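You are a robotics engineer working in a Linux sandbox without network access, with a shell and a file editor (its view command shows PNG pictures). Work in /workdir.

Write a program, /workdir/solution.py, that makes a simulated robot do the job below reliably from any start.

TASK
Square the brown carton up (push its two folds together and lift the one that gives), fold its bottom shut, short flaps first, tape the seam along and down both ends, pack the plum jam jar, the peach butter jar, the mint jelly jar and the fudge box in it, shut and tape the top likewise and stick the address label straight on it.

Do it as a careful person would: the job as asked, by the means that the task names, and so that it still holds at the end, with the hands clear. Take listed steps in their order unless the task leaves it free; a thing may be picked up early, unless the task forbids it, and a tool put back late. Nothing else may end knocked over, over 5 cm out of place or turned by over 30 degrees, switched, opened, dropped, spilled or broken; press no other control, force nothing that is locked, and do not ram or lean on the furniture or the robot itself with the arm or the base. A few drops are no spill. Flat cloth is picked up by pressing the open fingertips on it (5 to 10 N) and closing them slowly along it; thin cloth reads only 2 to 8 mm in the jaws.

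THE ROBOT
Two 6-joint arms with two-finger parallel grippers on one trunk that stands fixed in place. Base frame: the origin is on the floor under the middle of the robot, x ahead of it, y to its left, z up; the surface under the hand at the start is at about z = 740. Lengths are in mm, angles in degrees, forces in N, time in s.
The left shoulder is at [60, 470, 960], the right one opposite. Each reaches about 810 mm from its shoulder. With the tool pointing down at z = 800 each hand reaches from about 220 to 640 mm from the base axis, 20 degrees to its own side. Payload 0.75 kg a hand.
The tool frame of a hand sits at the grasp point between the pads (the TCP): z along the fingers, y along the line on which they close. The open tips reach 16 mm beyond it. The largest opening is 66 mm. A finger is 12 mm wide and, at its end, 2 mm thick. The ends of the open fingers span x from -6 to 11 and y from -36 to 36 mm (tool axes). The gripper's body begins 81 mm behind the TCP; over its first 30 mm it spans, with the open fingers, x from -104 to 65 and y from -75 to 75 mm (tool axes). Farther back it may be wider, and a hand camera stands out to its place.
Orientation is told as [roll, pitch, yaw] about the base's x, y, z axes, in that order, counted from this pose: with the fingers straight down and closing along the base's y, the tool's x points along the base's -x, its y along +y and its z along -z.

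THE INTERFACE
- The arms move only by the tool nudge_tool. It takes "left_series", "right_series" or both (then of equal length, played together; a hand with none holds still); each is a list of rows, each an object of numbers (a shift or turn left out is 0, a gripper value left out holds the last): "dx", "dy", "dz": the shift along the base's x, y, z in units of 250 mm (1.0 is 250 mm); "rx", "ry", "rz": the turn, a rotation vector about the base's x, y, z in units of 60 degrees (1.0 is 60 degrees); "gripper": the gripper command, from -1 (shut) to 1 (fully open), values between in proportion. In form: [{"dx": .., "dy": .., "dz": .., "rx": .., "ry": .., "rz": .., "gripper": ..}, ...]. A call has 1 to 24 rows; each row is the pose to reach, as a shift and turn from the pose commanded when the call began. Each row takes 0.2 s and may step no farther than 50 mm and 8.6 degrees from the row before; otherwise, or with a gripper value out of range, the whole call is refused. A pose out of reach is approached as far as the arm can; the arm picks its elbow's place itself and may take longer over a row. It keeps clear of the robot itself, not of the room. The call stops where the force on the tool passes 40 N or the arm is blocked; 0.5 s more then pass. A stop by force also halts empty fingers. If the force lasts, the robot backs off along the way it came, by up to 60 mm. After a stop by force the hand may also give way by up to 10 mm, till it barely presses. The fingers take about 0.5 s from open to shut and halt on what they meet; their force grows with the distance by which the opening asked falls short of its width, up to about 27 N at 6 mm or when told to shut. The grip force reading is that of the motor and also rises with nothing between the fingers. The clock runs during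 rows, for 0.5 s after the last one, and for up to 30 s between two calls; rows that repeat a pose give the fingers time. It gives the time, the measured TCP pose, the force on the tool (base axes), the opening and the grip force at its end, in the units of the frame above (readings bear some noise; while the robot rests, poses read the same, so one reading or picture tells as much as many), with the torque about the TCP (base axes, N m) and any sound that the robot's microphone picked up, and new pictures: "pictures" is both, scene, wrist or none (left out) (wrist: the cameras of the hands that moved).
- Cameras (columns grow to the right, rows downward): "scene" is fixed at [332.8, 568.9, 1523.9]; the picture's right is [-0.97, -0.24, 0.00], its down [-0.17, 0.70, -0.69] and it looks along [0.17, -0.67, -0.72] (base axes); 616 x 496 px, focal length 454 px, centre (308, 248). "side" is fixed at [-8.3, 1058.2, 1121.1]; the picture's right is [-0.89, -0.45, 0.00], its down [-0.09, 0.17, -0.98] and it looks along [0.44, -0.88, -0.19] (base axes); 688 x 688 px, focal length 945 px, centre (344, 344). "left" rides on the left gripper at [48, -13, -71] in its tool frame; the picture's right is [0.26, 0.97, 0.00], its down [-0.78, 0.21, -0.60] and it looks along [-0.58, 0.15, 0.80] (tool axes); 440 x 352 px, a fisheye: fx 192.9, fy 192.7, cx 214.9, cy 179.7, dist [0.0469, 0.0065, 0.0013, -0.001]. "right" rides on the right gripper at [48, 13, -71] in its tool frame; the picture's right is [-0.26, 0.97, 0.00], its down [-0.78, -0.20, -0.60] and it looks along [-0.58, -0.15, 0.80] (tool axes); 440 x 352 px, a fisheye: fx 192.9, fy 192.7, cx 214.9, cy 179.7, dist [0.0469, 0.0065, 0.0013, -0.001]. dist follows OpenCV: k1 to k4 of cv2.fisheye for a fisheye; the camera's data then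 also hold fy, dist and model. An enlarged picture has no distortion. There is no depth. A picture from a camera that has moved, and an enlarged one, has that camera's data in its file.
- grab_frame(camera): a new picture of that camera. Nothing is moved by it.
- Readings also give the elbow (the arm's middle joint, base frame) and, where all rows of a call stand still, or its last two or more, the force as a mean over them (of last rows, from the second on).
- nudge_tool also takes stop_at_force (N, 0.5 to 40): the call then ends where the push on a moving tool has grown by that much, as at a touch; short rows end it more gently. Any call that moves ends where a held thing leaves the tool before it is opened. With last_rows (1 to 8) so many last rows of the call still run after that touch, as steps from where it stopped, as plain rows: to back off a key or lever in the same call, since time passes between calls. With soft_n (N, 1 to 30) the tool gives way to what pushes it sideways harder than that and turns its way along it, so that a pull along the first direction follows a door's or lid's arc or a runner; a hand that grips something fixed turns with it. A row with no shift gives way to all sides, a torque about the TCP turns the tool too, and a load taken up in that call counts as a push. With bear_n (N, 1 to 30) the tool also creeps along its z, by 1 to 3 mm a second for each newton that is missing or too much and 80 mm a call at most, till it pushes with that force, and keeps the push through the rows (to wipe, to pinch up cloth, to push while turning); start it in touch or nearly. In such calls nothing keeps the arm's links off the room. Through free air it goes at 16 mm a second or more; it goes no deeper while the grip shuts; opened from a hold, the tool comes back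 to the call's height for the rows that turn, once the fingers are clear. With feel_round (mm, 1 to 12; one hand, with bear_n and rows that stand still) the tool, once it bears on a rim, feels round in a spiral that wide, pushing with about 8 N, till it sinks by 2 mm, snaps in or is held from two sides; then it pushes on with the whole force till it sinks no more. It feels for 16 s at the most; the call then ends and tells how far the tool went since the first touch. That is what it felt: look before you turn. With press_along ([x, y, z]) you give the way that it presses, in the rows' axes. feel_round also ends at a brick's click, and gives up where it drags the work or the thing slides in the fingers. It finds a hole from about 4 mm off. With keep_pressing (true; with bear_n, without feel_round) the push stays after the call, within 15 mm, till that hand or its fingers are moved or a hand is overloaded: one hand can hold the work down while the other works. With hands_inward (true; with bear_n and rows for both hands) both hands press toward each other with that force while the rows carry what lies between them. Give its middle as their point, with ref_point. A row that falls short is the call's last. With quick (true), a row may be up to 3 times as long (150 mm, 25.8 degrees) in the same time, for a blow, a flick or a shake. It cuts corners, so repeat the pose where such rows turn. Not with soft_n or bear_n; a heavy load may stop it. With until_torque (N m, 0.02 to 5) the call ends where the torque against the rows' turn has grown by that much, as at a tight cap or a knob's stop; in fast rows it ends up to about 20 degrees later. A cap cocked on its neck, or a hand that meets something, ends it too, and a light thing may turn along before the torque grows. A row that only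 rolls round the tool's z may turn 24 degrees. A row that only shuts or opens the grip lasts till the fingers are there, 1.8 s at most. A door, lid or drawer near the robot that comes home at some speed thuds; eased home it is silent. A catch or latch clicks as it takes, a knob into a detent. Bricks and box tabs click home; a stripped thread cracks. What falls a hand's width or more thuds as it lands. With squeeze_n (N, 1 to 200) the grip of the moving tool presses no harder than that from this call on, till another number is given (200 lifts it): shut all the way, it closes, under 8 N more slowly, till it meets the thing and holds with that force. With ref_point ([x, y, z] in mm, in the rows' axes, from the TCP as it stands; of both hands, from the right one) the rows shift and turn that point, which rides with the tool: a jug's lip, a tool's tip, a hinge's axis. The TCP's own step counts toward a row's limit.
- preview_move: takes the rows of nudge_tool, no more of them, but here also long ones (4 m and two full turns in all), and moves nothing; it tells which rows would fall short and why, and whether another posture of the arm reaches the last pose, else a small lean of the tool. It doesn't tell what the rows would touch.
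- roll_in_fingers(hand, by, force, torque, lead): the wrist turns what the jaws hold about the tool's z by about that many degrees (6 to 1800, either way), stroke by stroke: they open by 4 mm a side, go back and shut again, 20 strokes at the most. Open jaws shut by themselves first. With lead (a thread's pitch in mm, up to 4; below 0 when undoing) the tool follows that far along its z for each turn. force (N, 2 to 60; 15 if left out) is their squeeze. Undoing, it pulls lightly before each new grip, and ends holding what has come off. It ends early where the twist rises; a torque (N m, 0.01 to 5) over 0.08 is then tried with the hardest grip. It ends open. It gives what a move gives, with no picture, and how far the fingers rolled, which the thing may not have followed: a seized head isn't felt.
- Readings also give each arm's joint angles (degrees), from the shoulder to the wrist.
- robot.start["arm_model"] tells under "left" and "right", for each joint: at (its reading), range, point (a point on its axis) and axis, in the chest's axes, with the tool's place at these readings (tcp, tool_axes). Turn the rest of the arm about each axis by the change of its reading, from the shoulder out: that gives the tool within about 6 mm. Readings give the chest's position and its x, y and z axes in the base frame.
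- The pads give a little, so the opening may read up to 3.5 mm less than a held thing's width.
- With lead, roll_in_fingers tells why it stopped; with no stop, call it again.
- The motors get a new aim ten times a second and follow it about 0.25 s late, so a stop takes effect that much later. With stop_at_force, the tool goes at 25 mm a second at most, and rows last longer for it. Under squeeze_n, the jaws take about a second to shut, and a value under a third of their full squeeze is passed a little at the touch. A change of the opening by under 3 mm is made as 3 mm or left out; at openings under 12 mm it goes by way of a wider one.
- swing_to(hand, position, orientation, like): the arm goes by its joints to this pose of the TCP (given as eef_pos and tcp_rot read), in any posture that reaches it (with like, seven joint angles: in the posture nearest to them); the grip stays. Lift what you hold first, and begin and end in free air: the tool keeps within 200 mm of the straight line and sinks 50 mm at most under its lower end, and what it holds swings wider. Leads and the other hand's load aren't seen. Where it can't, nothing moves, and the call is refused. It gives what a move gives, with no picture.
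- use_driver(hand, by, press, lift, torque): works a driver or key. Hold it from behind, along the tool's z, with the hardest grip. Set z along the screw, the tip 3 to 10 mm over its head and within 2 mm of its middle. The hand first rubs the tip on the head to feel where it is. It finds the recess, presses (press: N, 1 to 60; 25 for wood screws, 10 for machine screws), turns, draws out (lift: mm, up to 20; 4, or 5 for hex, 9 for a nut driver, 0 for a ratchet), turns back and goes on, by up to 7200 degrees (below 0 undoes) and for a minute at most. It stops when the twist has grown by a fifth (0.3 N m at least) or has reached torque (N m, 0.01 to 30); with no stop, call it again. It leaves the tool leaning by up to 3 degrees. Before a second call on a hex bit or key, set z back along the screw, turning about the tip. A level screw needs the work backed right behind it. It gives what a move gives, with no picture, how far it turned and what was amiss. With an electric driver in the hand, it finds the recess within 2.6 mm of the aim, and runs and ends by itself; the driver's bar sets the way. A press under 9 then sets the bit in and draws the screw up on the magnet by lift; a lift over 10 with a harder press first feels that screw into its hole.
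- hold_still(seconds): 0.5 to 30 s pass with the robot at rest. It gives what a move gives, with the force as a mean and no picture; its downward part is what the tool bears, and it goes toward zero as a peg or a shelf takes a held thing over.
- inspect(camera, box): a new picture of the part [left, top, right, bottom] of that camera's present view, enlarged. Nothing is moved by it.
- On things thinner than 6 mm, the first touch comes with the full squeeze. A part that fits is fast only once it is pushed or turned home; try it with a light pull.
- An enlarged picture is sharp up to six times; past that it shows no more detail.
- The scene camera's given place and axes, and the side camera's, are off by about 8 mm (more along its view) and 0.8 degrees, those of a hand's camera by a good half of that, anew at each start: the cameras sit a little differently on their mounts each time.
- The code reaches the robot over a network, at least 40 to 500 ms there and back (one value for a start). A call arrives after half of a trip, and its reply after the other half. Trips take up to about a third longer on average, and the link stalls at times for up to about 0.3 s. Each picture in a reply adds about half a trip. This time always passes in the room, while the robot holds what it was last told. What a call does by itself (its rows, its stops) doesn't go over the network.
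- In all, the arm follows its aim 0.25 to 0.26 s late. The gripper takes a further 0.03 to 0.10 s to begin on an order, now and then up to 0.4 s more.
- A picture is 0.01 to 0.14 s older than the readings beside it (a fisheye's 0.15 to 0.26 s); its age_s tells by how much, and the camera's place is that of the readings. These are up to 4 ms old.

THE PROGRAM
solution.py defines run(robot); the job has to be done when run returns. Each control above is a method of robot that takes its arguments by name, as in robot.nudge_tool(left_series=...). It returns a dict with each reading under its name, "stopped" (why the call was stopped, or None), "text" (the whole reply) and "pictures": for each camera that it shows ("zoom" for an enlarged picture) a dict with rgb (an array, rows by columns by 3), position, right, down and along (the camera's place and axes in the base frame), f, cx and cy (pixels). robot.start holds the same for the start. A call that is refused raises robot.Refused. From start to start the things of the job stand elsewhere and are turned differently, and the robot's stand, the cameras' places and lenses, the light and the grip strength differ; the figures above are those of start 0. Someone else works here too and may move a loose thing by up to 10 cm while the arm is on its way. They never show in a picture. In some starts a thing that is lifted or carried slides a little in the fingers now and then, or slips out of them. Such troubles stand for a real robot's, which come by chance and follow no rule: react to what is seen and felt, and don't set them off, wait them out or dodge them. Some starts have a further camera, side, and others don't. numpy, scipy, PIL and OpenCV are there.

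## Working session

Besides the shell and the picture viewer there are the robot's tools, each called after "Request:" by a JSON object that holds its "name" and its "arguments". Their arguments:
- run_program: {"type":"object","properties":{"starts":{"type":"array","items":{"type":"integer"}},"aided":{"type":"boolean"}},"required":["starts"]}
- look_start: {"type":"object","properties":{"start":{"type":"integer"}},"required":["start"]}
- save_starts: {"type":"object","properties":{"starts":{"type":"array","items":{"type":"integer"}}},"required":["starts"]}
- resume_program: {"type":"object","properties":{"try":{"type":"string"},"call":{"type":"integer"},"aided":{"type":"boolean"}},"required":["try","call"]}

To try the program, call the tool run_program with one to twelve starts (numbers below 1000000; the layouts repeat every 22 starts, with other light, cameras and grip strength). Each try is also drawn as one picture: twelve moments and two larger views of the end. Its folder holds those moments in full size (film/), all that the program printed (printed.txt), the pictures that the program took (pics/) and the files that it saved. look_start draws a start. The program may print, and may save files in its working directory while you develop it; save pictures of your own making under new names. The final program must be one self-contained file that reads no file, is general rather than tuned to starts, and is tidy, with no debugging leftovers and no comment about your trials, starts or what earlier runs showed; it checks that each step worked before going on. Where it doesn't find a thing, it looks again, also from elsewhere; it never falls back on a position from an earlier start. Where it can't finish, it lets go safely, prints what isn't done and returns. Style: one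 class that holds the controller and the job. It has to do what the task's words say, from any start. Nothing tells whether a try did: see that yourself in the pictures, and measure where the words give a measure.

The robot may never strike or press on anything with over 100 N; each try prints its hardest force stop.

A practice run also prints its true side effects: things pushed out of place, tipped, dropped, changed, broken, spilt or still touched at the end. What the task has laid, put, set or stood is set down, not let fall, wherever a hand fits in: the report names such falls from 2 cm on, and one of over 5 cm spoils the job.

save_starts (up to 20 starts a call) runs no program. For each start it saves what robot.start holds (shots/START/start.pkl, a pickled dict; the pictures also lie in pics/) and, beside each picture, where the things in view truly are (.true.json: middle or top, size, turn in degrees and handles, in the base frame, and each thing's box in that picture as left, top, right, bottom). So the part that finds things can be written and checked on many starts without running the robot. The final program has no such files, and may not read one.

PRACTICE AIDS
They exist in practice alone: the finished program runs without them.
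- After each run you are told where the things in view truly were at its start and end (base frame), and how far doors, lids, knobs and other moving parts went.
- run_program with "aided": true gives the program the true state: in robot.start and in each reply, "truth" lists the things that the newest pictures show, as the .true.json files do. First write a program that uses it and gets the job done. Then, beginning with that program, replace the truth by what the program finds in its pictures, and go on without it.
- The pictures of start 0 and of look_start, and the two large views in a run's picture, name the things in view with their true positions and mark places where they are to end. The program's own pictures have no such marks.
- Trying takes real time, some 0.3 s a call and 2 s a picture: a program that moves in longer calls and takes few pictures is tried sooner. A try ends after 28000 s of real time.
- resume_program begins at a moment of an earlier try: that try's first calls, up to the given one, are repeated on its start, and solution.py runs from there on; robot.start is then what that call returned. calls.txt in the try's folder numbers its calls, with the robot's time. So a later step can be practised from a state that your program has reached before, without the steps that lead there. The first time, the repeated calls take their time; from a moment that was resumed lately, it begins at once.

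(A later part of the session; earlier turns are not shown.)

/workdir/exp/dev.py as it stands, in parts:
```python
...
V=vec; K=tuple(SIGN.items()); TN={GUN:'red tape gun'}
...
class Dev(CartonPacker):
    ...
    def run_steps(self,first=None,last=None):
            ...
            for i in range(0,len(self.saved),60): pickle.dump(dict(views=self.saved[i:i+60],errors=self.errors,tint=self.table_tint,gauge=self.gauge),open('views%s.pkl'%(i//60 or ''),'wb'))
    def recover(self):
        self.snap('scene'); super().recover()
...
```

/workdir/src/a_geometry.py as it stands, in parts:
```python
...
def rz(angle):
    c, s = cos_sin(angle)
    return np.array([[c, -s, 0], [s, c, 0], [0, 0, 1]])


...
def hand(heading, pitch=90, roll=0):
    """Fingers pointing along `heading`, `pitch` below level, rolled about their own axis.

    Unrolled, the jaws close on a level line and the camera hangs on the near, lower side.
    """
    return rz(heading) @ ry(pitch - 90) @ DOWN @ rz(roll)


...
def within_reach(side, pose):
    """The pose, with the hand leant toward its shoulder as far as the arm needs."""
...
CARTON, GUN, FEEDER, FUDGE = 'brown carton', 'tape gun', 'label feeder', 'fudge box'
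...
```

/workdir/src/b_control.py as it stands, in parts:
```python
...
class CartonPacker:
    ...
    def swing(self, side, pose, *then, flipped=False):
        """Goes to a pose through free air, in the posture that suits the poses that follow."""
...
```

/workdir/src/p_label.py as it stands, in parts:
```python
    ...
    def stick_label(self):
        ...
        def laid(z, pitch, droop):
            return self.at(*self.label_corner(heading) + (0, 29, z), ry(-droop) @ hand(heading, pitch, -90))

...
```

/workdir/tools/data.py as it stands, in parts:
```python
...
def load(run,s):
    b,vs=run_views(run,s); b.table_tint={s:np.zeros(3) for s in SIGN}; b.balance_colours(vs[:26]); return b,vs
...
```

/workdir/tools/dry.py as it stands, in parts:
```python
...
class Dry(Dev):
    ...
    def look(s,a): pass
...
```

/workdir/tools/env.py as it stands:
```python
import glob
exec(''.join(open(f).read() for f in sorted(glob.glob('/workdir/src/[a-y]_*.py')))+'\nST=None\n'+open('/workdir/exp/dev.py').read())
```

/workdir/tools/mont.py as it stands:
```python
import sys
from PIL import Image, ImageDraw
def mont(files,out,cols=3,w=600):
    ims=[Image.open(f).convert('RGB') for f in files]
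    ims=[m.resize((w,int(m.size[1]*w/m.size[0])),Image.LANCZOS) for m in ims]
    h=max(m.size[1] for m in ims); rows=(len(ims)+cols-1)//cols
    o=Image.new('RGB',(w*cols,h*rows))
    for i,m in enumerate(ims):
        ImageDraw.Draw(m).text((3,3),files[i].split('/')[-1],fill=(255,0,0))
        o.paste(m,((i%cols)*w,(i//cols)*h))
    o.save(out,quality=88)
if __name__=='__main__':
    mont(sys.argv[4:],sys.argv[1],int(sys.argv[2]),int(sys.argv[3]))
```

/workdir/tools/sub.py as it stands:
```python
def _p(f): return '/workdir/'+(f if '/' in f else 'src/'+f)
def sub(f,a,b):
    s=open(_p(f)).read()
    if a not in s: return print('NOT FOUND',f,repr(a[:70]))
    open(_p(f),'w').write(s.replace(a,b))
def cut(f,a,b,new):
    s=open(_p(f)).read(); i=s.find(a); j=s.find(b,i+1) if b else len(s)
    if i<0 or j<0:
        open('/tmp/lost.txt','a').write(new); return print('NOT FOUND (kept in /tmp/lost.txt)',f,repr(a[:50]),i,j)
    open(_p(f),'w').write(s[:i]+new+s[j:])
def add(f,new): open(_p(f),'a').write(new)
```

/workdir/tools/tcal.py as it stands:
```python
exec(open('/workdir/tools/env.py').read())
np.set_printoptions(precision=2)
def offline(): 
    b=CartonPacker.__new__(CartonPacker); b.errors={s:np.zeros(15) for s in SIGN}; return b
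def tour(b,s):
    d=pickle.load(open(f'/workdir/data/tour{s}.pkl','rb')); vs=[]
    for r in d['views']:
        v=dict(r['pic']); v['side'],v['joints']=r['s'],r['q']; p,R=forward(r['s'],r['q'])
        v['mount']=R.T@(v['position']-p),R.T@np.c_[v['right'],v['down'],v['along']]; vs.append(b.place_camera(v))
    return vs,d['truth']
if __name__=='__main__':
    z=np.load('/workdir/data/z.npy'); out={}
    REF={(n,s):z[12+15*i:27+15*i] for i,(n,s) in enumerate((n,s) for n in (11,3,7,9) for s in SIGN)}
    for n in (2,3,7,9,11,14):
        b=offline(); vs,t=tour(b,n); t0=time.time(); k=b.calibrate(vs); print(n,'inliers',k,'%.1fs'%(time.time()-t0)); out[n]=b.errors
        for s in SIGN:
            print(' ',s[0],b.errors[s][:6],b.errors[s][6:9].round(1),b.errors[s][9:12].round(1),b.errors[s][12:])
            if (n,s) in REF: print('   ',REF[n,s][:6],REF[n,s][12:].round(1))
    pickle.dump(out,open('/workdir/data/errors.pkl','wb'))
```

View /workdir/view/a.jpg

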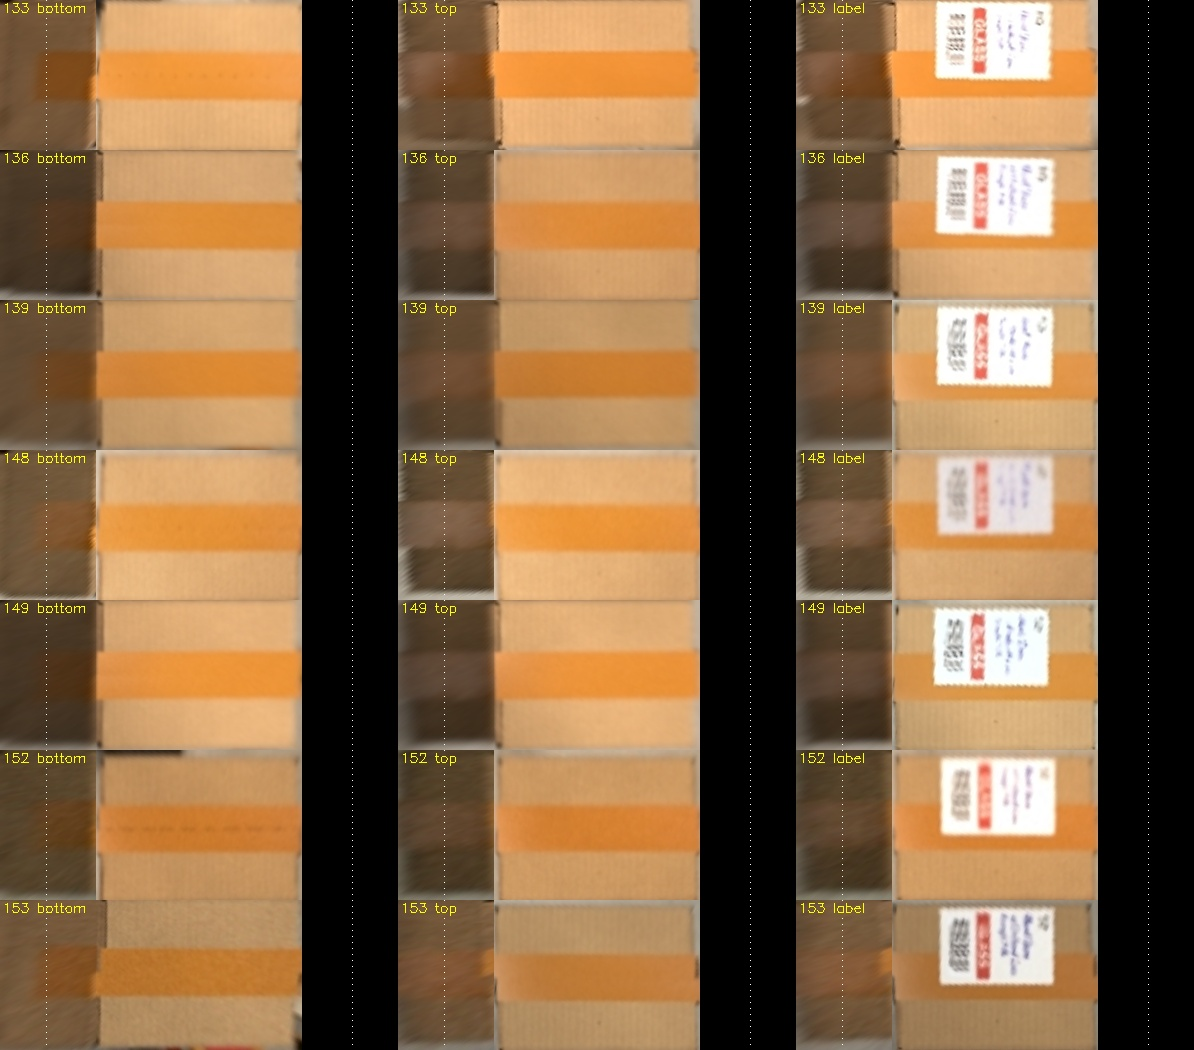

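```bash
cd /workdir && python3 - <<'E'
import json,glob,pickle
ks=set()
for f in glob.glob('shots/*/pics/*.true.json')+glob.glob('shots/*/*.true.json'):
    d=json.load(open(f))
    d=d if isinstance(d,list) else d.get('things',d)
    for x in d:
        ks.add((x['name'],tuple(sorted(x)))) if isinstance(x,dict) else ks.add(x)
for k in sorted(ks,key=str): print(k)
E
grep -h "stuck 0.[4-9]" runs/086*/log.txt; python3 - <<'E'
import cv2,sys
exec(open('/workdir/tools/env.py').read()); exec(open('/workdir/tools/data.py').read())
E
```

```text
('address label', ('box', 'centre', 'foot_top_z', 'name', 'size', 'tilt', 'yaw'))
('address label', ('centre', 'foot_top_z', 'name', 'size', 'tilt', 'yaw'))
('brown carton back bottom flap', ('axis', 'box', 'centre', 'handles', 'moves', 'name', 'now', 'pivot', 'shut_open'))
('brown carton back bottom flap', ('axis', 'centre', 'handles', 'moves', 'name', 'now', 'pivot', 'shut_open'))
('brown carton back top flap', ('axis', 'box', 'centre', 'handles', 'moves', 'name', 'now', 'pivot', 'shut_open'))
('brown carton back top flap', ('axis', 'centre', 'handles', 'moves', 'name', 'now', 'pivot', 'shut_open'))
('brown carton back wall', ('axis', 'box', 'centre', 'moves', 'name', 'now', 'pivot', 'shut_open'))
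('brown carton back wall', ('axis', 'centre', 'moves', 'name', 'now', 'pivot', 'shut_open'))
('brown carton front bottom flap', ('axis', 'box', 'centre', 'handles', 'moves', 'name', 'now', 'pivot', 'shut_open'))
('brown carton front bottom flap', ('axis', 'centre', 'handles', 'moves', 'name', 'now', 'pivot', 'shut_open'))
('brown carton front top flap', ('axis', 'box', 'centre', 'handles', 'moves', 'name', 'now', 'pivot', 'shut_open'))
('brown carton front top flap', ('axis', 'centre', 'handles', 'moves', 'name', 'now', 'pivot', 'shut_open'))
('brown carton inside', ('name', 'size', 'top', 'yaw'))
('brown carton left bottom flap', ('axis', 'box', 'centre', 'handles', 'moves', 'name', 'now', 'pivot', 'shut_open'))
('brown carton left bottom flap', ('axis', 'centre', 'handles', 'moves', 'name', 'now', 'pivot', 'shut_open'))
('brown carton left top flap', ('axis', 'box', 'centre', 'handles', 'moves', 'name', 'now', 'pivot', 'shut_open'))
('brown carton left top flap', ('axis', 'centre', 'handles', 'moves', 'name', 'now', 'pivot', 'shut_open'))
('brown carton left wall', ('axis', 'box', 'centre', 'moves', 'name', 'now', 'pivot', 'shut_open'))
('brown carton left wall', ('axis', 'centre', 'moves', 'name', 'now', 'pivot', 'shut_open'))
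('brown carton right bottom flap', ('axis', 'box', 'centre', 'handles', 'moves', 'name', 'now', 'pivot', 'shut_open'))
('brown carton right bottom flap', ('axis', 'centre', 'handles', 'moves', 'name', 'now', 'pivot', 'shut_open'))
('brown carton right top flap', ('axis', 'box', 'centre', 'handles', 'moves', 'name', 'now', 'pivot', 'shut_open'))
('brown carton right top flap', ('axis', 'centre', 'handles', 'moves', 'name', 'now', 'pivot', 'shut_open'))
('brown carton right wall', ('axis', 'box', 'centre', 'moves', 'name', 'now', 'pivot', 'shut_open'))
('brown carton right wall', ('axis', 'centre', 'moves', 'name', 'now', 'pivot', 'shut_open'))
('brown carton', ('box', 'centre', 'foot_top_z', 'name', 'size', 'tilt', 'yaw'))
('brown carton', ('centre', 'foot_top_z', 'name', 'size', 'tilt', 'yaw'))
('fudge box', ('box', 'centre', 'foot_top_z', 'name', 'size', 'tilt', 'yaw'))
('fudge box', ('centre', 'foot_top_z', 'name', 'size', 'tilt', 'yaw'))
('label feeder', ('box', 'centre', 'foot_top_z', 'name', 'size', 'tilt', 'yaw'))
('label feeder', ('centre', 'foot_top_z', 'name', 'size', 'tilt', 'yaw'))
('mint jelly jar', ('box', 'centre', 'foot_top_z', 'name', 'size', 'tilt', 'yaw'))
('mint jelly jar', ('centre', 'foot_top_z', 'name', 'size', 'tilt', 'yaw'))
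('peach butter jar', ('box', 'centre', 'foot_top_z', 'name', 'size', 'tilt', 'yaw'))
('peach butter jar', ('centre', 'foot_top_z', 'name', 'size', 'tilt', 'yaw'))
('plum jam jar', ('box', 'centre', 'foot_top_z', 'name', 'size', 'tilt', 'yaw'))
('plum jam jar', ('centre', 'foot_top_z', 'name', 'size', 'tilt', 'yaw'))
('red tape gun', ('box', 'centre', 'foot_top_z', 'handles', 'name', 'size', 'tilt', 'yaw'))
('red tape gun', ('centre', 'foot_top_z', 'handles', 'name', 'size', 'tilt', 'yaw'))
! stuck 0.69 [-1. 34.5 0. ] -7.105427357601002e-15
! stuck 0.7 [-0.1 30.1 0. ] -1.500000000000007
! stuck 0.71 [-0.6 31.4 0. ] -1.5
! stuck 0.71 [-0.1 35.3 0. ] 1.5
! stuck 0.72 [-0.6 32.7 0. ] -7.105427357601002e-15
! stuck 0.69 [-3.5 30.5 0. ] 7.105427357601002e-15
! stuck 0.72 [ 1.5 34. 0. ] 0.0
! stuck 0.74 [ 1.3 33.5 0. ] -7.105427357601002e-15
! stuck 0.67 [-2.1 29.5 0. ] -7.105427357601002e-15
```

View /workdir/runs/086_start133/film.png

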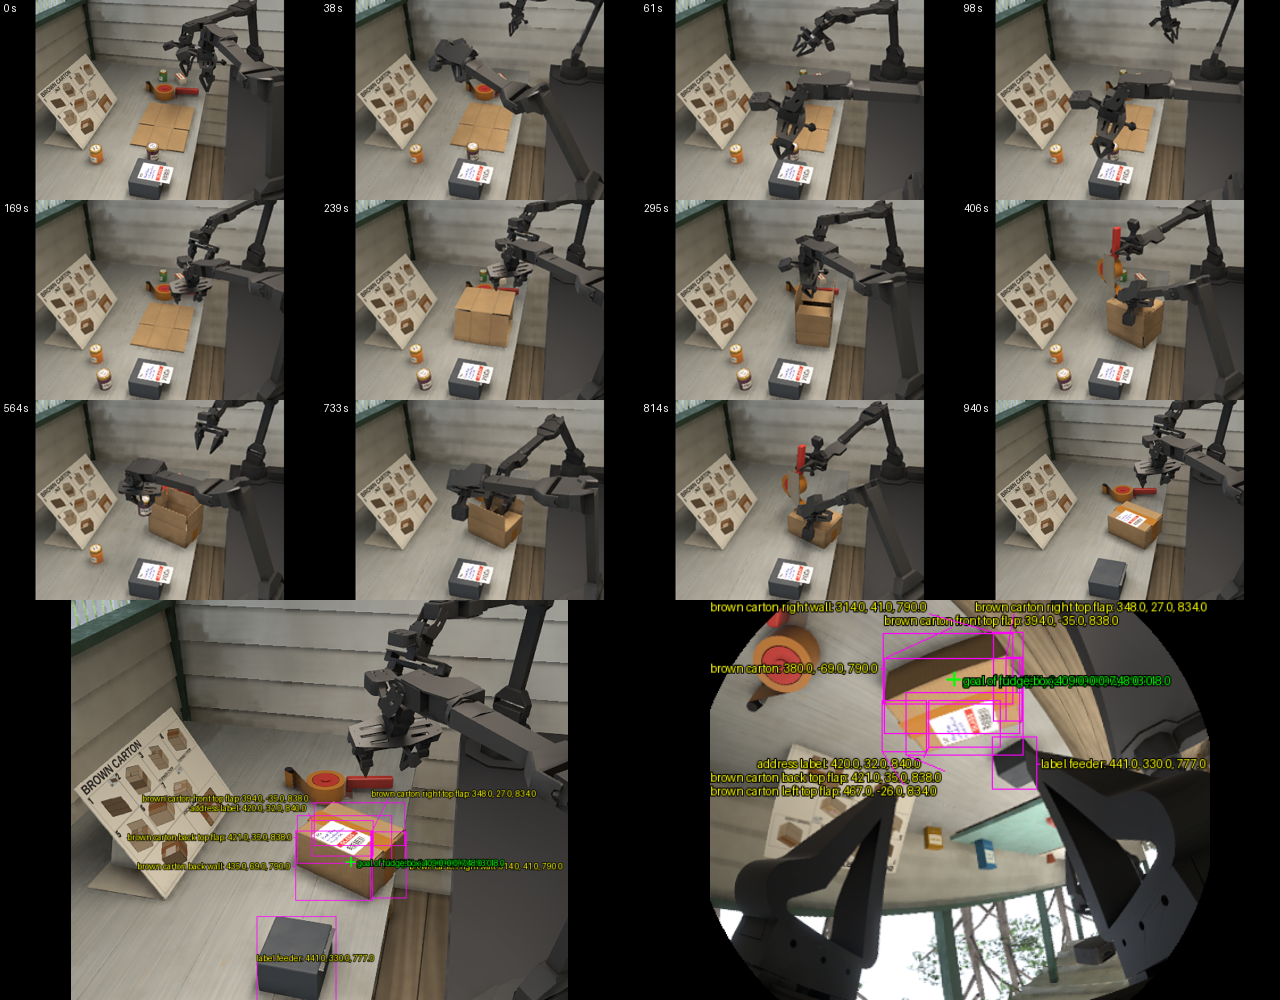

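```bash
cd /workdir && cat > solution.py <<'E'
def run(robot):
    robot.inspect(camera='scene', box=[30,130,225,330])
    robot.inspect(camera='scene', box=[100,190,225,310])
    robot.inspect(camera='scene', box=[70,130,190,250])
E
```

```text
(no output)
```

Request:
{"name": "run_program", "arguments": {"starts": [133]}}

```text
start 133: the program ran to its end; ended at 1 s after 3 calls; force stops 0; side effects: none; picture: runs/087_start133/film.png
truly, at the start (base frame, mm): brown carton middle [465.0, 32.0, 742.0], turned -90.0 degrees; plum jam jar middle [465.0, 185.0, 773.0], turned -122.0 degrees; brown carton inside top [423.0, 32.0, 816.0], turned -90.0 degrees; peach butter jar middle [686.0, 249.0, 773.0], turned 137.0 degrees; mint jelly jar middle [575.0, -487.0, 773.0], turned 116.0 degrees; fudge box middle [468.0, -491.0, 760.0], turned -56.0 degrees; address label middle [415.0, 330.0, 815.0], turned -90.0 degrees; brown carton back bottom flap middle [380.0, -112.0, 751.0], turned to 0.0 degrees (shut 90.0, open 0.0); brown carton back wall middle [465.0, -112.0, 751.0], turned to 178.0 degrees (shut 90.0, open 0.0); red tape gun middle [489.0, -313.0, 769.0], turned 6.0 degrees; brown carton right top flap middle [546.0, -140.0, 744.0], turned to -0.0 degrees (shut 90.0, open 0.0); brown carton back top flap middle [550.0, -112.0, 751.0], turned to 0.0 degrees (shut 90.0, open 0.0); brown carton front bottom flap middle [380.0, 32.0, 742.0], turned to 0.0 degrees (shut 90.0, open 0.0); brown carton left bottom flap middle [384.0, 60.0, 748.0], turned to 0.0 degrees (shut 90.0, open 0.0); brown carton left wall middle [465.0, 60.0, 748.0], turned to 2.0 degrees (shut 90.0, open 0.0); brown carton front top flap middle [550.0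, 32.0, 742.0], turned to 0.0 degrees (shut 90.0, open 0.0)
truly, at the end (base frame, mm): brown carton middle [465.0, 32.0, 742.0], turned -90.0 degrees; plum jam jar middle [465.0, 185.0, 773.0], turned -122.0 degrees; brown carton inside top [423.0, 32.0, 816.0], turned -90.0 degrees; peach butter jar middle [686.0, 249.0, 773.0], turned 137.0 degrees; mint jelly jar middle [575.0, -487.0, 773.0], turned 116.0 degrees; fudge box middle [468.0, -491.0, 760.0], turned -56.0 degrees; address label middle [415.0, 330.0, 815.0], turned -90.0 degrees; brown carton back bottom flap middle [380.0, -112.0, 751.0], turned to 0.0 degrees (shut 90.0, open 0.0); brown carton back wall middle [465.0, -112.0, 751.0], turned to 178.0 degrees (shut 90.0, open 0.0); red tape gun middle [489.0, -313.0, 769.0], turned 6.0 degrees; brown carton right top flap middle [546.0, -140.0, 744.0], turned to -0.0 degrees (shut 90.0, open 0.0); brown carton back top flap middle [550.0, -112.0, 751.0], turned to 0.0 degrees (shut 90.0, open 0.0); brown carton front bottom flap middle [380.0, 32.0, 742.0], turned to 0.0 degrees (shut 90.0, open 0.0); brown carton left bottom flap middle [384.0, 60.0, 748.0], turned to 0.0 degrees (shut 90.0, open 0.0); brown carton left wall middle [465.0, 60.0, 748.0], turned to 2.0 degrees (shut 90.0, open 0.0); brown carton front top flap middle [550.0, 32.0, 742.0], turned to 0.0 degrees (shut 90.0, open 0.0)
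truly, parts that move: brown carton back bottom flap turns from 90 (shut) to 0 (open) degrees: 0 at the start, 0 to 0 on the way, 0 at the end; brown carton back wall turns from 90 (shut) to 0 (open) degrees: 178 at the start, 178 to 178 on the way, 178 at the end; brown carton right top flap turns from 90 (shut) to 0 (open) degrees: -0 at the start, -0 to -0 on the way, -0 at the end; brown carton back top flap turns from 90 (shut) to 0 (open) degrees: 0 at the start, 0 to 0 on the way, 0 at the end; brown carton front bottom flap turns from 90 (shut) to 0 (open) degrees: 0 at the start, 0 to 0 on the way, 0 at the end; brown carton left bottom flap turns from 90 (shut) to 0 (open) degrees: 0 at the start, 0 to 0 on the way, 0 at the end; brown carton left wall turns from 90 (shut) to 0 (open) degrees: 2 at the start, 2 to 2 on the way, 2 at the end; brown carton front top flap turns from 90 (shut) to 0 (open) degrees: 0 at the start, 0 to 0 on the way, 0 at the end
```

```bash
cd /workdir && python3 tools/mont.py view/a.jpg 2 750 $(ls runs/087_start133/pics/*zoom*.png | tail -2)
```

```text
(no output)
```

View /workdir/view/a.jpg

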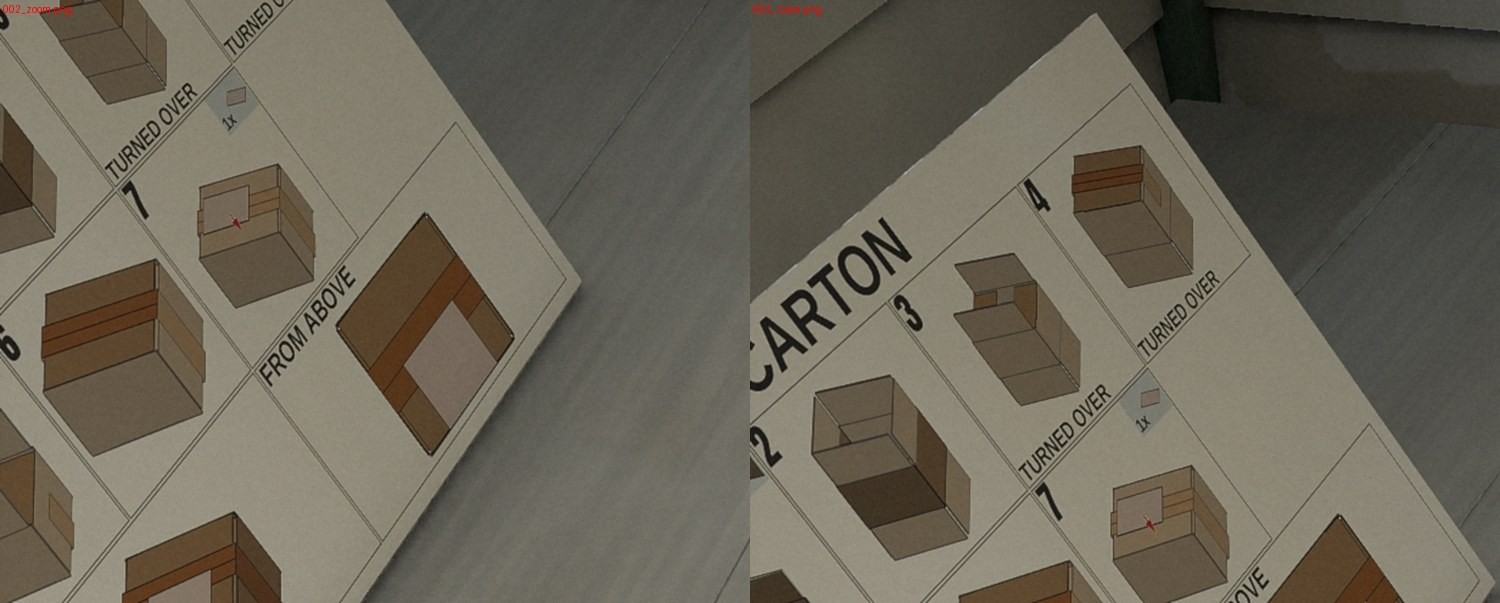

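```bash
cd /workdir && cat > /tmp/ed.py <<'E'
exec(open('/workdir/tools/sub.py').read())
sub('p_label.py','(0, 29, z)','(0, 27, z)')
sub('exp/dev.py',"    def recover(self):",'''    FAR=False
    def seal(b,shape,shut):
        ok=super().seal(shape,shut)
        if ok and b.FAR: b.far_look()
        return ok
    def far_look(b):
        c,yaw=b.things[CARTON]; rot=hand(yaw+135,50); eye=c+rz(yaw)@V(101,0,-30)-hand(yaw+135,41)[:,2]*290
        with contextlib.suppress(Mishap):
            b.swing('right',within_reach('right',(eye-rot@V(48,0,-71),rot))); b.look('right')
    def recover(self):''')
sub('/workdir/st'.replace('/workdir/','./'),"l[2:40] if 'taped'","l[2:40] if 'taped'")
E
python3 /tmp/ed.py; python3 tools/dry.py 0 3 14 15 19 2>&1 | cut -c1-400; cat > exp/far.py <<'E'
def run(robot):
    Dev.FAR=True; Dev(robot).run_steps()
E
./mk exp/far.py
```

```text
0 gap 415 awkward8 peac {}
3 gap 527  {}
14 gap 427  {('line_up_flat', 'label', 1094): -4, ('tape_seam', 'label', 1789): -4}
15 gap 526 awkward8 peac {('tape_seam', 'label', 1789): -6}
19 gap 493 turnbox {}
```

Request:
{"name": "run_program", "arguments": {"starts": [154,156,157,159,161,164,165,167,168,169,171,173], "aided": true}}

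```text
start 154: the program ran to its end; ended at 1011 s after 620 calls; force stops 0; side effects: none; picture: runs/088_start154/film.png
truly, at the start (base frame, mm): brown carton middle [447.0, 60.0, 742.0], turned -79.0 degrees; plum jam jar middle [674.0, 227.0, 773.0], turned -86.0 degrees; brown carton inside top [406.0, 53.0, 816.0], turned -79.0 degrees; peach butter jar middle [618.0, 63.0, 773.0], turned -141.0 degrees; mint jelly jar middle [595.0, -428.0, 773.0], turned 21.0 degrees; fudge box middle [455.0, -438.0, 760.0], turned -142.0 degrees; address label middle [457.0, 285.0, 815.0], turned -54.0 degrees; brown carton back bottom flap middle [391.0, -98.0, 751.0], turned to 0.0 degrees (shut 90.0, open 0.0); brown carton right bottom flap middle [400.0, -124.0, 744.0], turned to -0.0 degrees (shut 90.0, open 0.0); brown carton back wall middle [474.0, -82.0, 751.0], turned to 178.0 degrees (shut 90.0, open 0.0); red tape gun middle [439.0, -263.0, 769.0], turned 6.0 degrees; brown carton front bottom flap middle [363.0, 44.0, 742.0], turned to 0.0 degrees (shut 90.0, open 0.0); brown carton left bottom flap middle [362.0, 72.0, 748.0], turned to 0.0 degrees (shut 90.0, open 0.0); brown carton back top flap middle [558.0, -66.0, 751.0], turned to 0.0 degrees (shut 90.0, open 0.0); brown carton left wall middle [442.0, 88.0, 748.0], turned to 2.0 degrees (shut 90.0, open 0.0); brown carton front top flap middle [531.0, 76.0, 742.0], turned to 0.0 degrees (shut 90.0, open 0.0)
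truly, at the end (base frame, mm): brown carton middle [375.0, -67.0, 790.0], turned 156.0 degrees; plum jam jar middle [333.0, -11.0, 780.0], turned 126.0 degrees; brown carton inside top [405.0, 1.0, 748.0], turned 156.0 degrees; peach butter jar middle [444.0, -62.0, 780.0], turned -167.0 degrees; address label middle [414.0, 29.0, 840.0], turned -115.0 degrees; brown carton right top flap middle [345.0, 28.0, 834.0], turned to 89.8 degrees (shut 90.0, open 0.0); brown carton front top flap middle [390.0, -33.0, 838.0], turned to 90.1 degrees (shut 90.0, open 0.0); brown carton back top flap middle [419.0, 36.0, 838.0], turned to 90.0 degrees (shut 90.0, open 0.0); brown carton right wall middle [311.0, 43.0, 790.0], turned to 89.3 degrees (shut 90.0, open 0.0); brown carton left top flap middle [463.0, -25.0, 834.0], turned to 89.8 degrees (shut 90.0, open 0.0); brown carton back wall middle [434.0, 70.0, 790.0], turned to 90.7 degrees (shut 90.0, open 0.0); brown carton right bottom flap middle [345.0, 28.0, 745.0], turned to 89.7 degrees (shut 90.0, open 0.0); red tape gun middle [440.0, -261.0, 769.0], turned 7.0 degrees; brown carton left wall middle [497.0, -40.0, 790.0], turned to 89.3 degrees (shut 90.0, open 0.0); brown carton front bottom flap middle [390.0, -33.0, 742.0], turned to 90.0 degrees (shut 90.0, open 0.0); brown carton back bottom flap middle [419.0, 36.0, 742.0], turned to 90.0 degrees (shut 90.0, open 0.0)
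truly, parts that move: brown carton back bottom flap turns from 90 (shut) to 0 (open) degrees: 0 at the start, -0.3 to 90.8 on the way, 90 at the end; brown carton right bottom flap turns from 90 (shut) to 0 (open) degrees: -0 at the start, -5.7 to 168.3 on the way, 89.7 at the end; brown carton back wall turns from 90 (shut) to 0 (open) degrees: 178 at the start, 45 to 178 on the way, 90.7 at the end; brown carton front bottom flap turns from 90 (shut) to 0 (open) degrees: 0 at the start, -0.2 to 91.3 on the way, 90 at the end; brown carton left bottom flap turns from 90 (shut) to 0 (open) degrees: 0 at the start, 0 to 170.8 on the way, 89.7 at the end; brown carton back top flap turns from 90 (shut) to 0 (open) degrees: 0 at the start, -0.5 to 90.5 on the way, 90 at the end; brown carton left wall turns from 90 (shut) to 0 (open) degrees: 2 at the start, 2 to 135 on the way, 89.3 at the end; brown carton front top flap turns from 90 (shut) to 0 (open) degrees: 0 at the start, -0.7 to 90.3 on the way, 90.1 at the end
through label 1011

start 156: the program ran to its end; ended at 931 s after 603 calls; force stops 0; side effects: none; picture: runs/088_start156/film.png
truly, at the start (base frame, mm): brown carton middle [465.0, 82.0, 742.0], turned -90.0 degrees; plum jam jar middle [665.0, 209.0, 773.0], turned -21.0 degrees; brown carton inside top [423.0, 82.0, 816.0], turned -90.0 degrees; peach butter jar middle [664.0, 446.0, 773.0], turned -117.0 degrees; mint jelly jar middle [583.0, -393.0, 773.0], turned -55.0 degrees; fudge box middle [712.0, -365.0, 760.0], turned 94.0 degrees; address label middle [415.0, 380.0, 815.0], turned -90.0 degrees; brown carton left bottom flap middle [384.0, 110.0, 748.0], turned to 0.0 degrees (shut 90.0, open 0.0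); label feeder middle [441.0, 380.0, 777.0], turned -90.0 degrees; brown carton left wall middle [465.0, 110.0, 748.0], turned to 2.0 degrees (shut 90.0, open 0.0); brown carton front bottom flap middle [380.0, 82.0, 742.0], turned to 0.0 degrees (shut 90.0, open 0.0); brown carton back bottom flap middle [380.0, -62.0, 751.0], turned to 0.0 degrees (shut 90.0, open 0.0); brown carton left top flap middle [546.0, 110.0, 748.0], turned to 0.0 degrees (shut 90.0, open 0.0); brown carton back wall middle [465.0, -62.0, 751.0], turned to 178.0 degrees (shut 90.0, open 0.0); brown carton front top flap middle [550.0, 82.0, 742.0], turned to 0.0 degrees (shut 90.0, open 0.0); red tape gun middle [489.0, -263.0, 769.0], turned 6.0 degrees
truly, at the end (base frame, mm): brown carton middle [388.0, -76.0, 790.0], turned 152.0 degrees; plum jam jar middle [353.0, -15.0, 780.0], turned -170.0 degrees; brown carton inside top [423.0, -10.0, 748.0], turned 152.0 degrees; peach butter jar middle [457.0, -70.0, 780.0], turned -171.0 degrees; mint jelly jar middle [385.0, 53.0, 780.0], turned 24.0 degrees; fudge box middle [436.0, 11.0, 765.0], turned 63.0 degrees; address label middle [433.0, 22.0, 840.0], turned -119.0 degrees; brown carton right top flap middle [364.0, 22.0, 834.0], turned to 89.8 degrees (shut 90.0, open 0.0); brown carton front top flap middle [406.0, -43.0, 838.0], turned to 90.2 degrees (shut 90.0, open 0.0); brown carton back top flap middle [436.0, 25.0, 838.0], turned to 90.1 degrees (shut 90.0, open 0.0); brown carton right wall middle [331.0, 39.0, 790.0], turned to 87.8 degrees (shut 90.0, open 0.0); brown carton left top flap middle [478.0, -40.0, 834.0], turned to 89.8 degrees (shut 90.0, open 0.0); brown carton back wall middle [453.0, 58.0, 790.0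], turned to 92.2 degrees (shut 90.0, open 0.0); brown carton left wall middle [511.0, -56.0, 790.0], turned to 87.8 degrees (shut 90.0, open 0.0); brown carton front bottom flap middle [406.0, -43.0, 742.0], turned to 90.0 degrees (shut 90.0, open 0.0); brown carton back bottom flap middle [436.0, 25.0, 742.0], turned to 90.0 degrees (shut 90.0, open 0.0)
truly, parts that move: brown carton left bottom flap turns from 90 (shut) to 0 (open) degrees: 0 at the start, -0.3 to 157.8 on the way, 89.7 at the end; brown carton left wall turns from 90 (shut) to 0 (open) degrees: 2 at the start, 2 to 135 on the way, 87.8 at the end; brown carton front bottom flap turns from 90 (shut) to 0 (open) degrees: 0 at the start, 0 to 90.6 on the way, 90 at the end; brown carton back bottom flap turns from 90 (shut) to 0 (open) degrees: 0 at the start, -0.1 to 90.5 on the way, 90 at the end; brown carton left top flap turns from 90 (shut) to 0 (open) degrees: 0 at the start, 0 to 93.2 on the way, 89.8 at the end; brown carton back wall turns from 90 (shut) to 0 (open) degrees: 178 at the start, 45 to 178 on the way, 92.2 at the end; brown carton front top flap turns from 90 (shut) to 0 (open) degrees: 0 at the start, -0.6 to 90.3 on the way, 90.2 at the end; brown carton back top flap turns from 90 (shut) to 0 (open) degrees: 0 at the start, -2.5 to 90.4 on the way, 90.1 at the end
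through label 930

start 157: the program ran to its end; ended at 1209 s after 640 calls; force stops 0; side effects: none; picture: runs/088_start157/film.png
truly, at the start (base frame, mm): brown carton middle [419.0, 161.0, 742.0], turned -101.0 degrees; plum jam jar middle [563.0, 370.0, 773.0], turned 15.0 degrees; brown carton inside top [378.0, 169.0, 816.0], turned -101.0 degrees; peach butter jar middle [584.0, 476.0, 773.0], turned -104.0 degrees; mint jelly jar middle [501.0, -444.0, 773.0], turned -145.0 degrees; fudge box middle [684.0, -348.0, 760.0], turned -18.0 degrees; address label middle [407.0, 449.0, 815.0], turned -56.0 degrees; brown carton left bottom flap middle [345.0, 204.0, 748.0], turned to 0.0 degrees (shut 90.0, open 0.0); brown carton front bottom flap middle [336.0, 177.0, 742.0], turned to 0.0 degrees (shut 90.0, open 0.0); brown carton left wall middle [424.0, 189.0, 748.0], turned to 2.0 degrees (shut 90.0, open 0.0); brown carton back bottom flap middle [309.0, 35.0, 751.0], turned to 0.0 degrees (shut 90.0, open 0.0); brown carton back wall middle [392.0, 19.0, 751.0], turned to 178.0 degrees (shut 90.0, open 0.0); brown carton left top flap middle [504.0, 173.0, 748.0], turned to 0.0 degrees (shut 90.0, open 0.0); brown carton front top flap middle [503.0, 146.0, 742.0], turned to 0.0 degrees (shut 90.0, open 0.0); label feeder middle [428.0, 463.0, 777.0], turned -56.0 degrees; brown carton back top flap middle [476.0, 3.0, 751.0], turned to 0.0 degrees (shut 90.0, open 0.0)
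truly, at the end (base frame, mm): brown carton middle [377.0, -81.0, 790.0], turned 154.0 degrees; plum jam jar middle [336.0, -24.0, 780.0], turned -160.0 degrees; brown carton inside top [409.0, -14.0, 748.0], turned 154.0 degrees; peach butter jar middle [452.0, -79.0, 780.0], turned -113.0 degrees; mint jelly jar middle [371.0, 49.0, 780.0], turned -7.0 degrees; fudge box middle [422.0, 1.0, 765.0], turned 64.0 degrees; address label middle [422.0, 11.0, 840.0], turned -116.0 degrees; brown carton right top flap middle [350.0, 15.0, 834.0], turned to 89.9 degrees (shut 90.0, open 0.0); brown carton front top flap middle [393.0, -48.0, 838.0], turned to 90.2 degrees (shut 90.0, open 0.0); brown carton back top flap middle [423.0, 21.0, 838.0], turned to 90.2 degrees (shut 90.0, open 0.0); brown carton left top flap middle [466.0, -43.0, 834.0], turned to 89.9 degrees (shut 90.0, open 0.0); brown carton right wall middle [316.0, 31.0, 790.0], turned to 88.8 degrees (shut 90.0, open 0.0); brown carton back wall middle [439.0, 54.0, 790.0], turned to 91.2 degrees (shut 90.0, open 0.0); red tape gun middle [447.0, -213.0, 769.0], turned -3.0 degrees; brown carton left wall middle [500.0, -58.0, 790.0], turned to 88.8 degrees (shut 90.0, open 0.0); brown carton front bottom flap middle [393.0, -48.0, 742.0], turned to 90.0 degrees (shut 90.0, open 0.0)
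truly, parts that move: brown carton left bottom flap turns from 90 (shut) to 0 (open) degrees: 0 at the start, 0 to 159.3 on the way, 89.7 at the end; brown carton front bottom flap turns from 90 (shut) to 0 (open) degrees: 0 at the start, 0 to 90.9 on the way, 90 at the end; brown carton left wall turns from 90 (shut) to 0 (open) degrees: 2 at the start, 2 to 135 on the way, 88.8 at the end; brown carton back bottom flap turns from 90 (shut) to 0 (open) degrees: 0 at the start, 0 to 90.6 on the way, 90 at the end; brown carton back wall turns from 90 (shut) to 0 (open) degrees: 178 at the start, 45 to 178 on the way, 91.2 at the end; brown carton left top flap turns from 90 (shut) to 0 (open) degrees: 0 at the start, -1.4 to 95.1 on the way, 89.9 at the end; brown carton front top flap turns from 90 (shut) to 0 (open) degrees: 0 at the start, -2.4 to 90.3 on the way, 90.2 at the end; brown carton back top flap turns from 90 (shut) to 0 (open) degrees: 0 at the start, -0.9 to 90.6 on the way, 90.2 at the end
through label 1208

start 159: the program ran to its end; ended at 1244 s after 738 calls; force stops 0; side effects: none; picture: runs/088_start159/film.png
truly, at the start (base frame, mm): brown carton middle [465.0, 182.0, 742.0], turned -90.0 degrees; plum jam jar middle [648.0, 325.0, 773.0], turned -102.0 degrees; brown carton inside top [423.0, 182.0, 816.0], turned -90.0 degrees; peach butter jar middle [493.0, 345.0, 773.0], turned -11.0 degrees; mint jelly jar middle [650.0, -309.0, 773.0], turned -155.0 degrees; fudge box middle [527.0, -335.0, 760.0], turned -108.0 degrees; address label middle [415.0, 480.0, 815.0], turned -90.0 degrees; brown carton back bottom flap middle [380.0, 38.0, 751.0], turned to 0.0 degrees (shut 90.0, open 0.0); brown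 carton back wall middle [465.0, 38.0, 751.0], turned to 178.0 degrees (shut 90.0, open 0.0); red tape gun middle [489.0, -163.0, 769.0], turned 6.0 degrees; brown carton back top flap middle [550.0, 38.0, 751.0], turned to 0.0 degrees (shut 90.0, open 0.0); label feeder middle [441.0, 480.0, 777.0], turned -90.0 degrees; brown carton front bottom flap middle [380.0, 182.0, 742.0], turned to 0.0 degrees (shut 90.0, open 0.0); brown carton left bottom flap middle [384.0, 210.0, 748.0], turned to 0.0 degrees (shut 90.0, open 0.0); brown carton left wall middle [465.0, 210.0, 748.0], turned to 2.0 degrees (shut 90.0, open 0.0); brown carton left top flap middle [546.0, 210.0, 748.0], turned to 0.0 degrees (shut 90.0, open 0.0)
truly, at the end (base frame, mm): brown carton middle [382.0, -30.0, 790.0], turned 155.0 degrees; plum jam jar middle [346.0, 30.0, 780.0], turned 113.0 degrees; brown carton inside top [413.0, 37.0, 748.0], turned 155.0 degrees; peach butter jar middle [449.0, -16.0, 780.0], turned -88.0 degrees; mint jelly jar middle [371.0, 93.0, 780.0], turned -60.0 degrees; fudge box middle [425.0, 57.0, 765.0], turned -114.0 degrees; address label middle [423.0, 64.0, 840.0], turned -115.0 degrees; brown carton right top flap middle [352.0, 67.0, 834.0], turned to 89.8 degrees (shut 90.0, open 0.0); brown carton back top flap middle [423.0, 74.0, 838.0], turned to 89.8 degrees (shut 90.0, open 0.0); brown carton front top flap middle [398.0, 3.0, 838.0], turned to 90.1 degrees (shut 90.0, open 0.0); brown carton right wall middle [318.0, 82.0, 790.0], turned to 87.4 degrees (shut 90.0, open 0.0); brown carton left top flap middle [469.0, 10.0, 834.0], turned to 89.8 degrees (shut 90.0, open 0.0); brown carton back wall middle [439.0, 107.0, 790.0], turned to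 92.6 degrees (shut 90.0, open 0.0); brown carton left wall middle [503.0, -4.0, 790.0], turned to 87.4 degrees (shut 90.0, open 0.0); brown carton back bottom flap middle [423.0, 74.0, 742.0], turned to 90.0 degrees (shut 90.0, open 0.0); brown carton front bottom flap middle [398.0, 3.0, 742.0], turned to 90.0 degrees (shut 90.0, open 0.0)
truly, parts that move: brown carton back bottom flap turns from 90 (shut) to 0 (open) degrees: 0 at the start, -0.3 to 90.5 on the way, 90 at the end; brown carton back wall turns from 90 (shut) to 0 (open) degrees: 178 at the start, 45 to 178 on the way, 92.6 at the end; brown carton back top flap turns from 90 (shut) to 0 (open) degrees: 0 at the start, 0 to 90.4 on the way, 89.8 at the end; brown carton front bottom flap turns from 90 (shut) to 0 (open) degrees: 0 at the start, 0 to 91 on the way, 90 at the end; brown carton left bottom flap turns from 90 (shut) to 0 (open) degrees: 0 at the start, 0 to 166.4 on the way, 89.7 at the end; brown carton left wall turns from 90 (shut) to 0 (open) degrees: 2 at the start, 2 to 135 on the way, 87.4 at the end; brown carton left top flap turns from 90 (shut) to 0 (open) degrees: 0 at the start, -1.7 to 94.3 on the way, 89.8 at the end; brown carton front top flap turns from 90 (shut) to 0 (open) degrees: 0 at the start, -2.2 to 90.3 on the way, 90.1 at the end
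through label 1243

start 161: the program ran to its end; ended at 1078 s after 715 calls; force stops 0; side effects: none; picture: runs/088_start161/film.png
truly, at the start (base frame, mm): brown carton middle [453.0, 36.0, 742.0], turned -100.0 degrees; plum jam jar middle [508.0, 362.0, 773.0], turned -164.0 degrees; brown carton inside top [412.0, 43.0, 816.0], turned -100.0 degrees; peach butter jar middle [283.0, 252.0, 773.0], turned 31.0 degrees; mint jelly jar middle [405.0, -509.0, 773.0], turned -80.0 degrees; fudge box middle [529.0, -451.0, 760.0], turned 39.0 degrees; address label middle [365.0, 330.0, 815.0], turned -90.0 degrees; label feeder middle [391.0, 330.0, 777.0], turned -90.0 degrees; brown carton back bottom flap middle [344.0, -92.0, 751.0], turned to 0.0 degrees (shut 90.0, open 0.0); brown carton right bottom flap middle [343.0, -120.0, 744.0], turned to -0.0 degrees (shut 90.0, open 0.0); brown carton left bottom flap middle [378.0, 78.0, 748.0], turned to 0.0 degrees (shut 90.0, open 0.0); brown carton front bottom flap middle [370.0, 51.0, 742.0], turned to 0.0 degrees (shut 90.0, open 0.0); brown carton back wall middle [428.0, -107.0, 751.0], turned to 178.0 degrees (shut 90.0, open 0.0); brown carton left wall middle [458.0, 63.0, 748.0], turned to 2.0 degrees (shut 90.0, open 0.0); brown carton left top flap middle [538.0, 49.0, 748.0], turned to 0.0 degrees (shut 90.0, open 0.0); brown carton back top flap middle [512.0, -121.0, 751.0], turned to 0.0 degrees (shut 90.0, open 0.0)
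truly, at the end (base frame, mm): brown carton middle [386.0, -68.0, 790.0], turned 155.0 degrees; plum jam jar middle [345.0, -10.0, 780.0], turned 170.0 degrees; brown carton inside top [418.0, -1.0, 748.0], turned 155.0 degrees; peach butter jar middle [455.0, -58.0, 780.0], turned -56.0 degrees; mint jelly jar middle [383.0, 59.0, 780.0], turned 118.0 degrees; fudge box middle [432.0, 13.0, 766.0], turned 66.0 degrees; address label middle [432.0, 28.0, 840.0], turned -116.0 degrees; brown carton right top flap middle [357.0, 30.0, 834.0], turned to 89.8 degrees (shut 90.0, open 0.0); brown carton front top flap middle [402.0, -35.0, 838.0], turned to 90.2 degrees (shut 90.0, open 0.0); brown carton back top flap middle [428.0, 35.0, 838.0], turned to 89.7 degrees (shut 90.0, open 0.0); brown carton left top flap middle [473.0, -29.0, 834.0], turned to 89.8 degrees (shut 90.0, open 0.0); brown carton right wall middle [323.0, 44.0, 790.0], turned to 87.3 degrees (shut 90.0, open 0.0); brown carton back wall middle [444.0, 69.0, 790.0], turned to 92.7 degrees (shut 90.0, open 0.0); brown carton left wall middle [507.0, -43.0, 790.0], turned to 87.3 degrees (shut 90.0, open 0.0); brown carton right bottom flap middle [357.0, 30.0, 745.0], turned to 89.7 degrees (shut 90.0, open 0.0); label feeder middle [391.0, 330.0, 777.0], turned -90.0 degrees
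truly, parts that move: brown carton back bottom flap turns from 90 (shut) to 0 (open) degrees: 0 at the start, -0.5 to 90.8 on the way, 90 at the end; brown carton right bottom flap turns from 90 (shut) to 0 (open) degrees: -0 at the start, -2.6 to 166.8 on the way, 89.7 at the end; brown carton left bottom flap turns from 90 (shut) to 0 (open) degrees: 0 at the start, -0.2 to 165.1 on the way, 89.7 at the end; brown carton front bottom flap turns from 90 (shut) to 0 (open) degrees: 0 at the start, 0 to 91.1 on the way, 90 at the end; brown carton back wall turns from 90 (shut) to 0 (open) degrees: 178 at the start, 45 to 178 on the way, 92.7 at the end; brown carton left wall turns from 90 (shut) to 0 (open) degrees: 2 at the start, 2 to 135 on the way, 87.3 at the end; brown carton left top flap turns from 90 (shut) to 0 (open) degrees: 0 at the start, 0 to 91.9 on the way, 89.8 at the end; brown carton back top flap turns from 90 (shut) to 0 (open) degrees: 0 at the start, -3 to 90.4 on the way, 89.7 at the end
through label 1077

start 164: the program ran to its end; ended at 951 s after 644 calls; force stops 0; side effects: none; picture: runs/088_start164/film.png
truly, at the start (base frame, mm): brown carton middle [425.0, 117.0, 742.0], turned -95.0 degrees; plum jam jar middle [531.0, 321.0, 773.0], turned 68.0 degrees; brown carton inside top [383.0, 120.0, 816.0], turned -95.0 degrees; peach butter jar middle [379.0, 308.0, 773.0], turned -78.0 degrees; mint jelly jar middle [706.0, -194.0, 773.0], turned -50.0 degrees; fudge box middle [404.0, -459.0, 760.0], turned 36.0 degrees; address label middle [384.0, 447.0, 815.0], turned -103.0 degrees; brown carton back bottom flap middle [329.0, -21.0, 751.0], turned to 0.0 degrees (shut 90.0, open 0.0); brown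 carton back wall middle [414.0, -28.0, 751.0], turned to 178.0 degrees (shut 90.0, open 0.0); red tape gun middle [439.0, -213.0, 769.0], turned 6.0 degrees; brown carton back top flap middle [498.0, -35.0, 751.0], turned to 0.0 degrees (shut 90.0, open 0.0); brown carton front bottom flap middle [341.0, 124.0, 742.0], turned to 0.0 degrees (shut 90.0, open 0.0); brown carton left bottom flap middle [347.0, 151.0, 748.0], turned to 0.0 degrees (shut 90.0, open 0.0); brown carton left wall middle [428.0, 144.0, 748.0], turned to 2.0 degrees (shut 90.0, open 0.0); brown carton front top flap middle [510.0, 110.0, 742.0], turned to 0.0 degrees (shut 90.0, open 0.0); brown carton left top flap middle [509.0, 138.0, 748.0], turned to 0.0 degrees (shut 90.0, open 0.0)
truly, at the end (base frame, mm): brown carton middle [381.0, -76.0, 790.0], turned 155.0 degrees; plum jam jar middle [340.0, -19.0, 780.0], turned -60.0 degrees; brown carton inside top [412.0, -8.0, 748.0], turned 155.0 degrees; peach butter jar middle [453.0, -70.0, 780.0], turned 168.0 degrees; mint jelly jar middle [371.0, 54.0, 780.0], turned 46.0 degrees; fudge box middle [423.0, 10.0, 763.0], turned -115.0 degrees; address label middle [422.0, 16.0, 840.0], turned -116.0 degrees; brown carton right top flap middle [352.0, 20.0, 834.0], turned to 89.8 degrees (shut 90.0, open 0.0); brown carton front top flap middle [396.0, -42.0, 838.0], turned to 90.2 degrees (shut 90.0, open 0.0); brown carton back top flap middle [425.0, 27.0, 838.0], turned to 90.0 degrees (shut 90.0, open 0.0); brown carton right wall middle [318.0, 35.0, 790.0], turned to 88.8 degrees (shut 90.0, open 0.0); brown carton left top flap middle [469.0, -35.0, 834.0], turned to 89.8 degrees (shut 90.0, open 0.0); brown carton back wall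 middle [440.0, 60.0, 790.0], turned to 91.2 degrees (shut 90.0, open 0.0); red tape gun middle [437.0, -208.0, 769.0], turned 6.0 degrees; brown carton left wall middle [503.0, -50.0, 790.0], turned to 88.8 degrees (shut 90.0, open 0.0); brown carton front bottom flap middle [396.0, -42.0, 742.0], turned to 90.0 degrees (shut 90.0, open 0.0)
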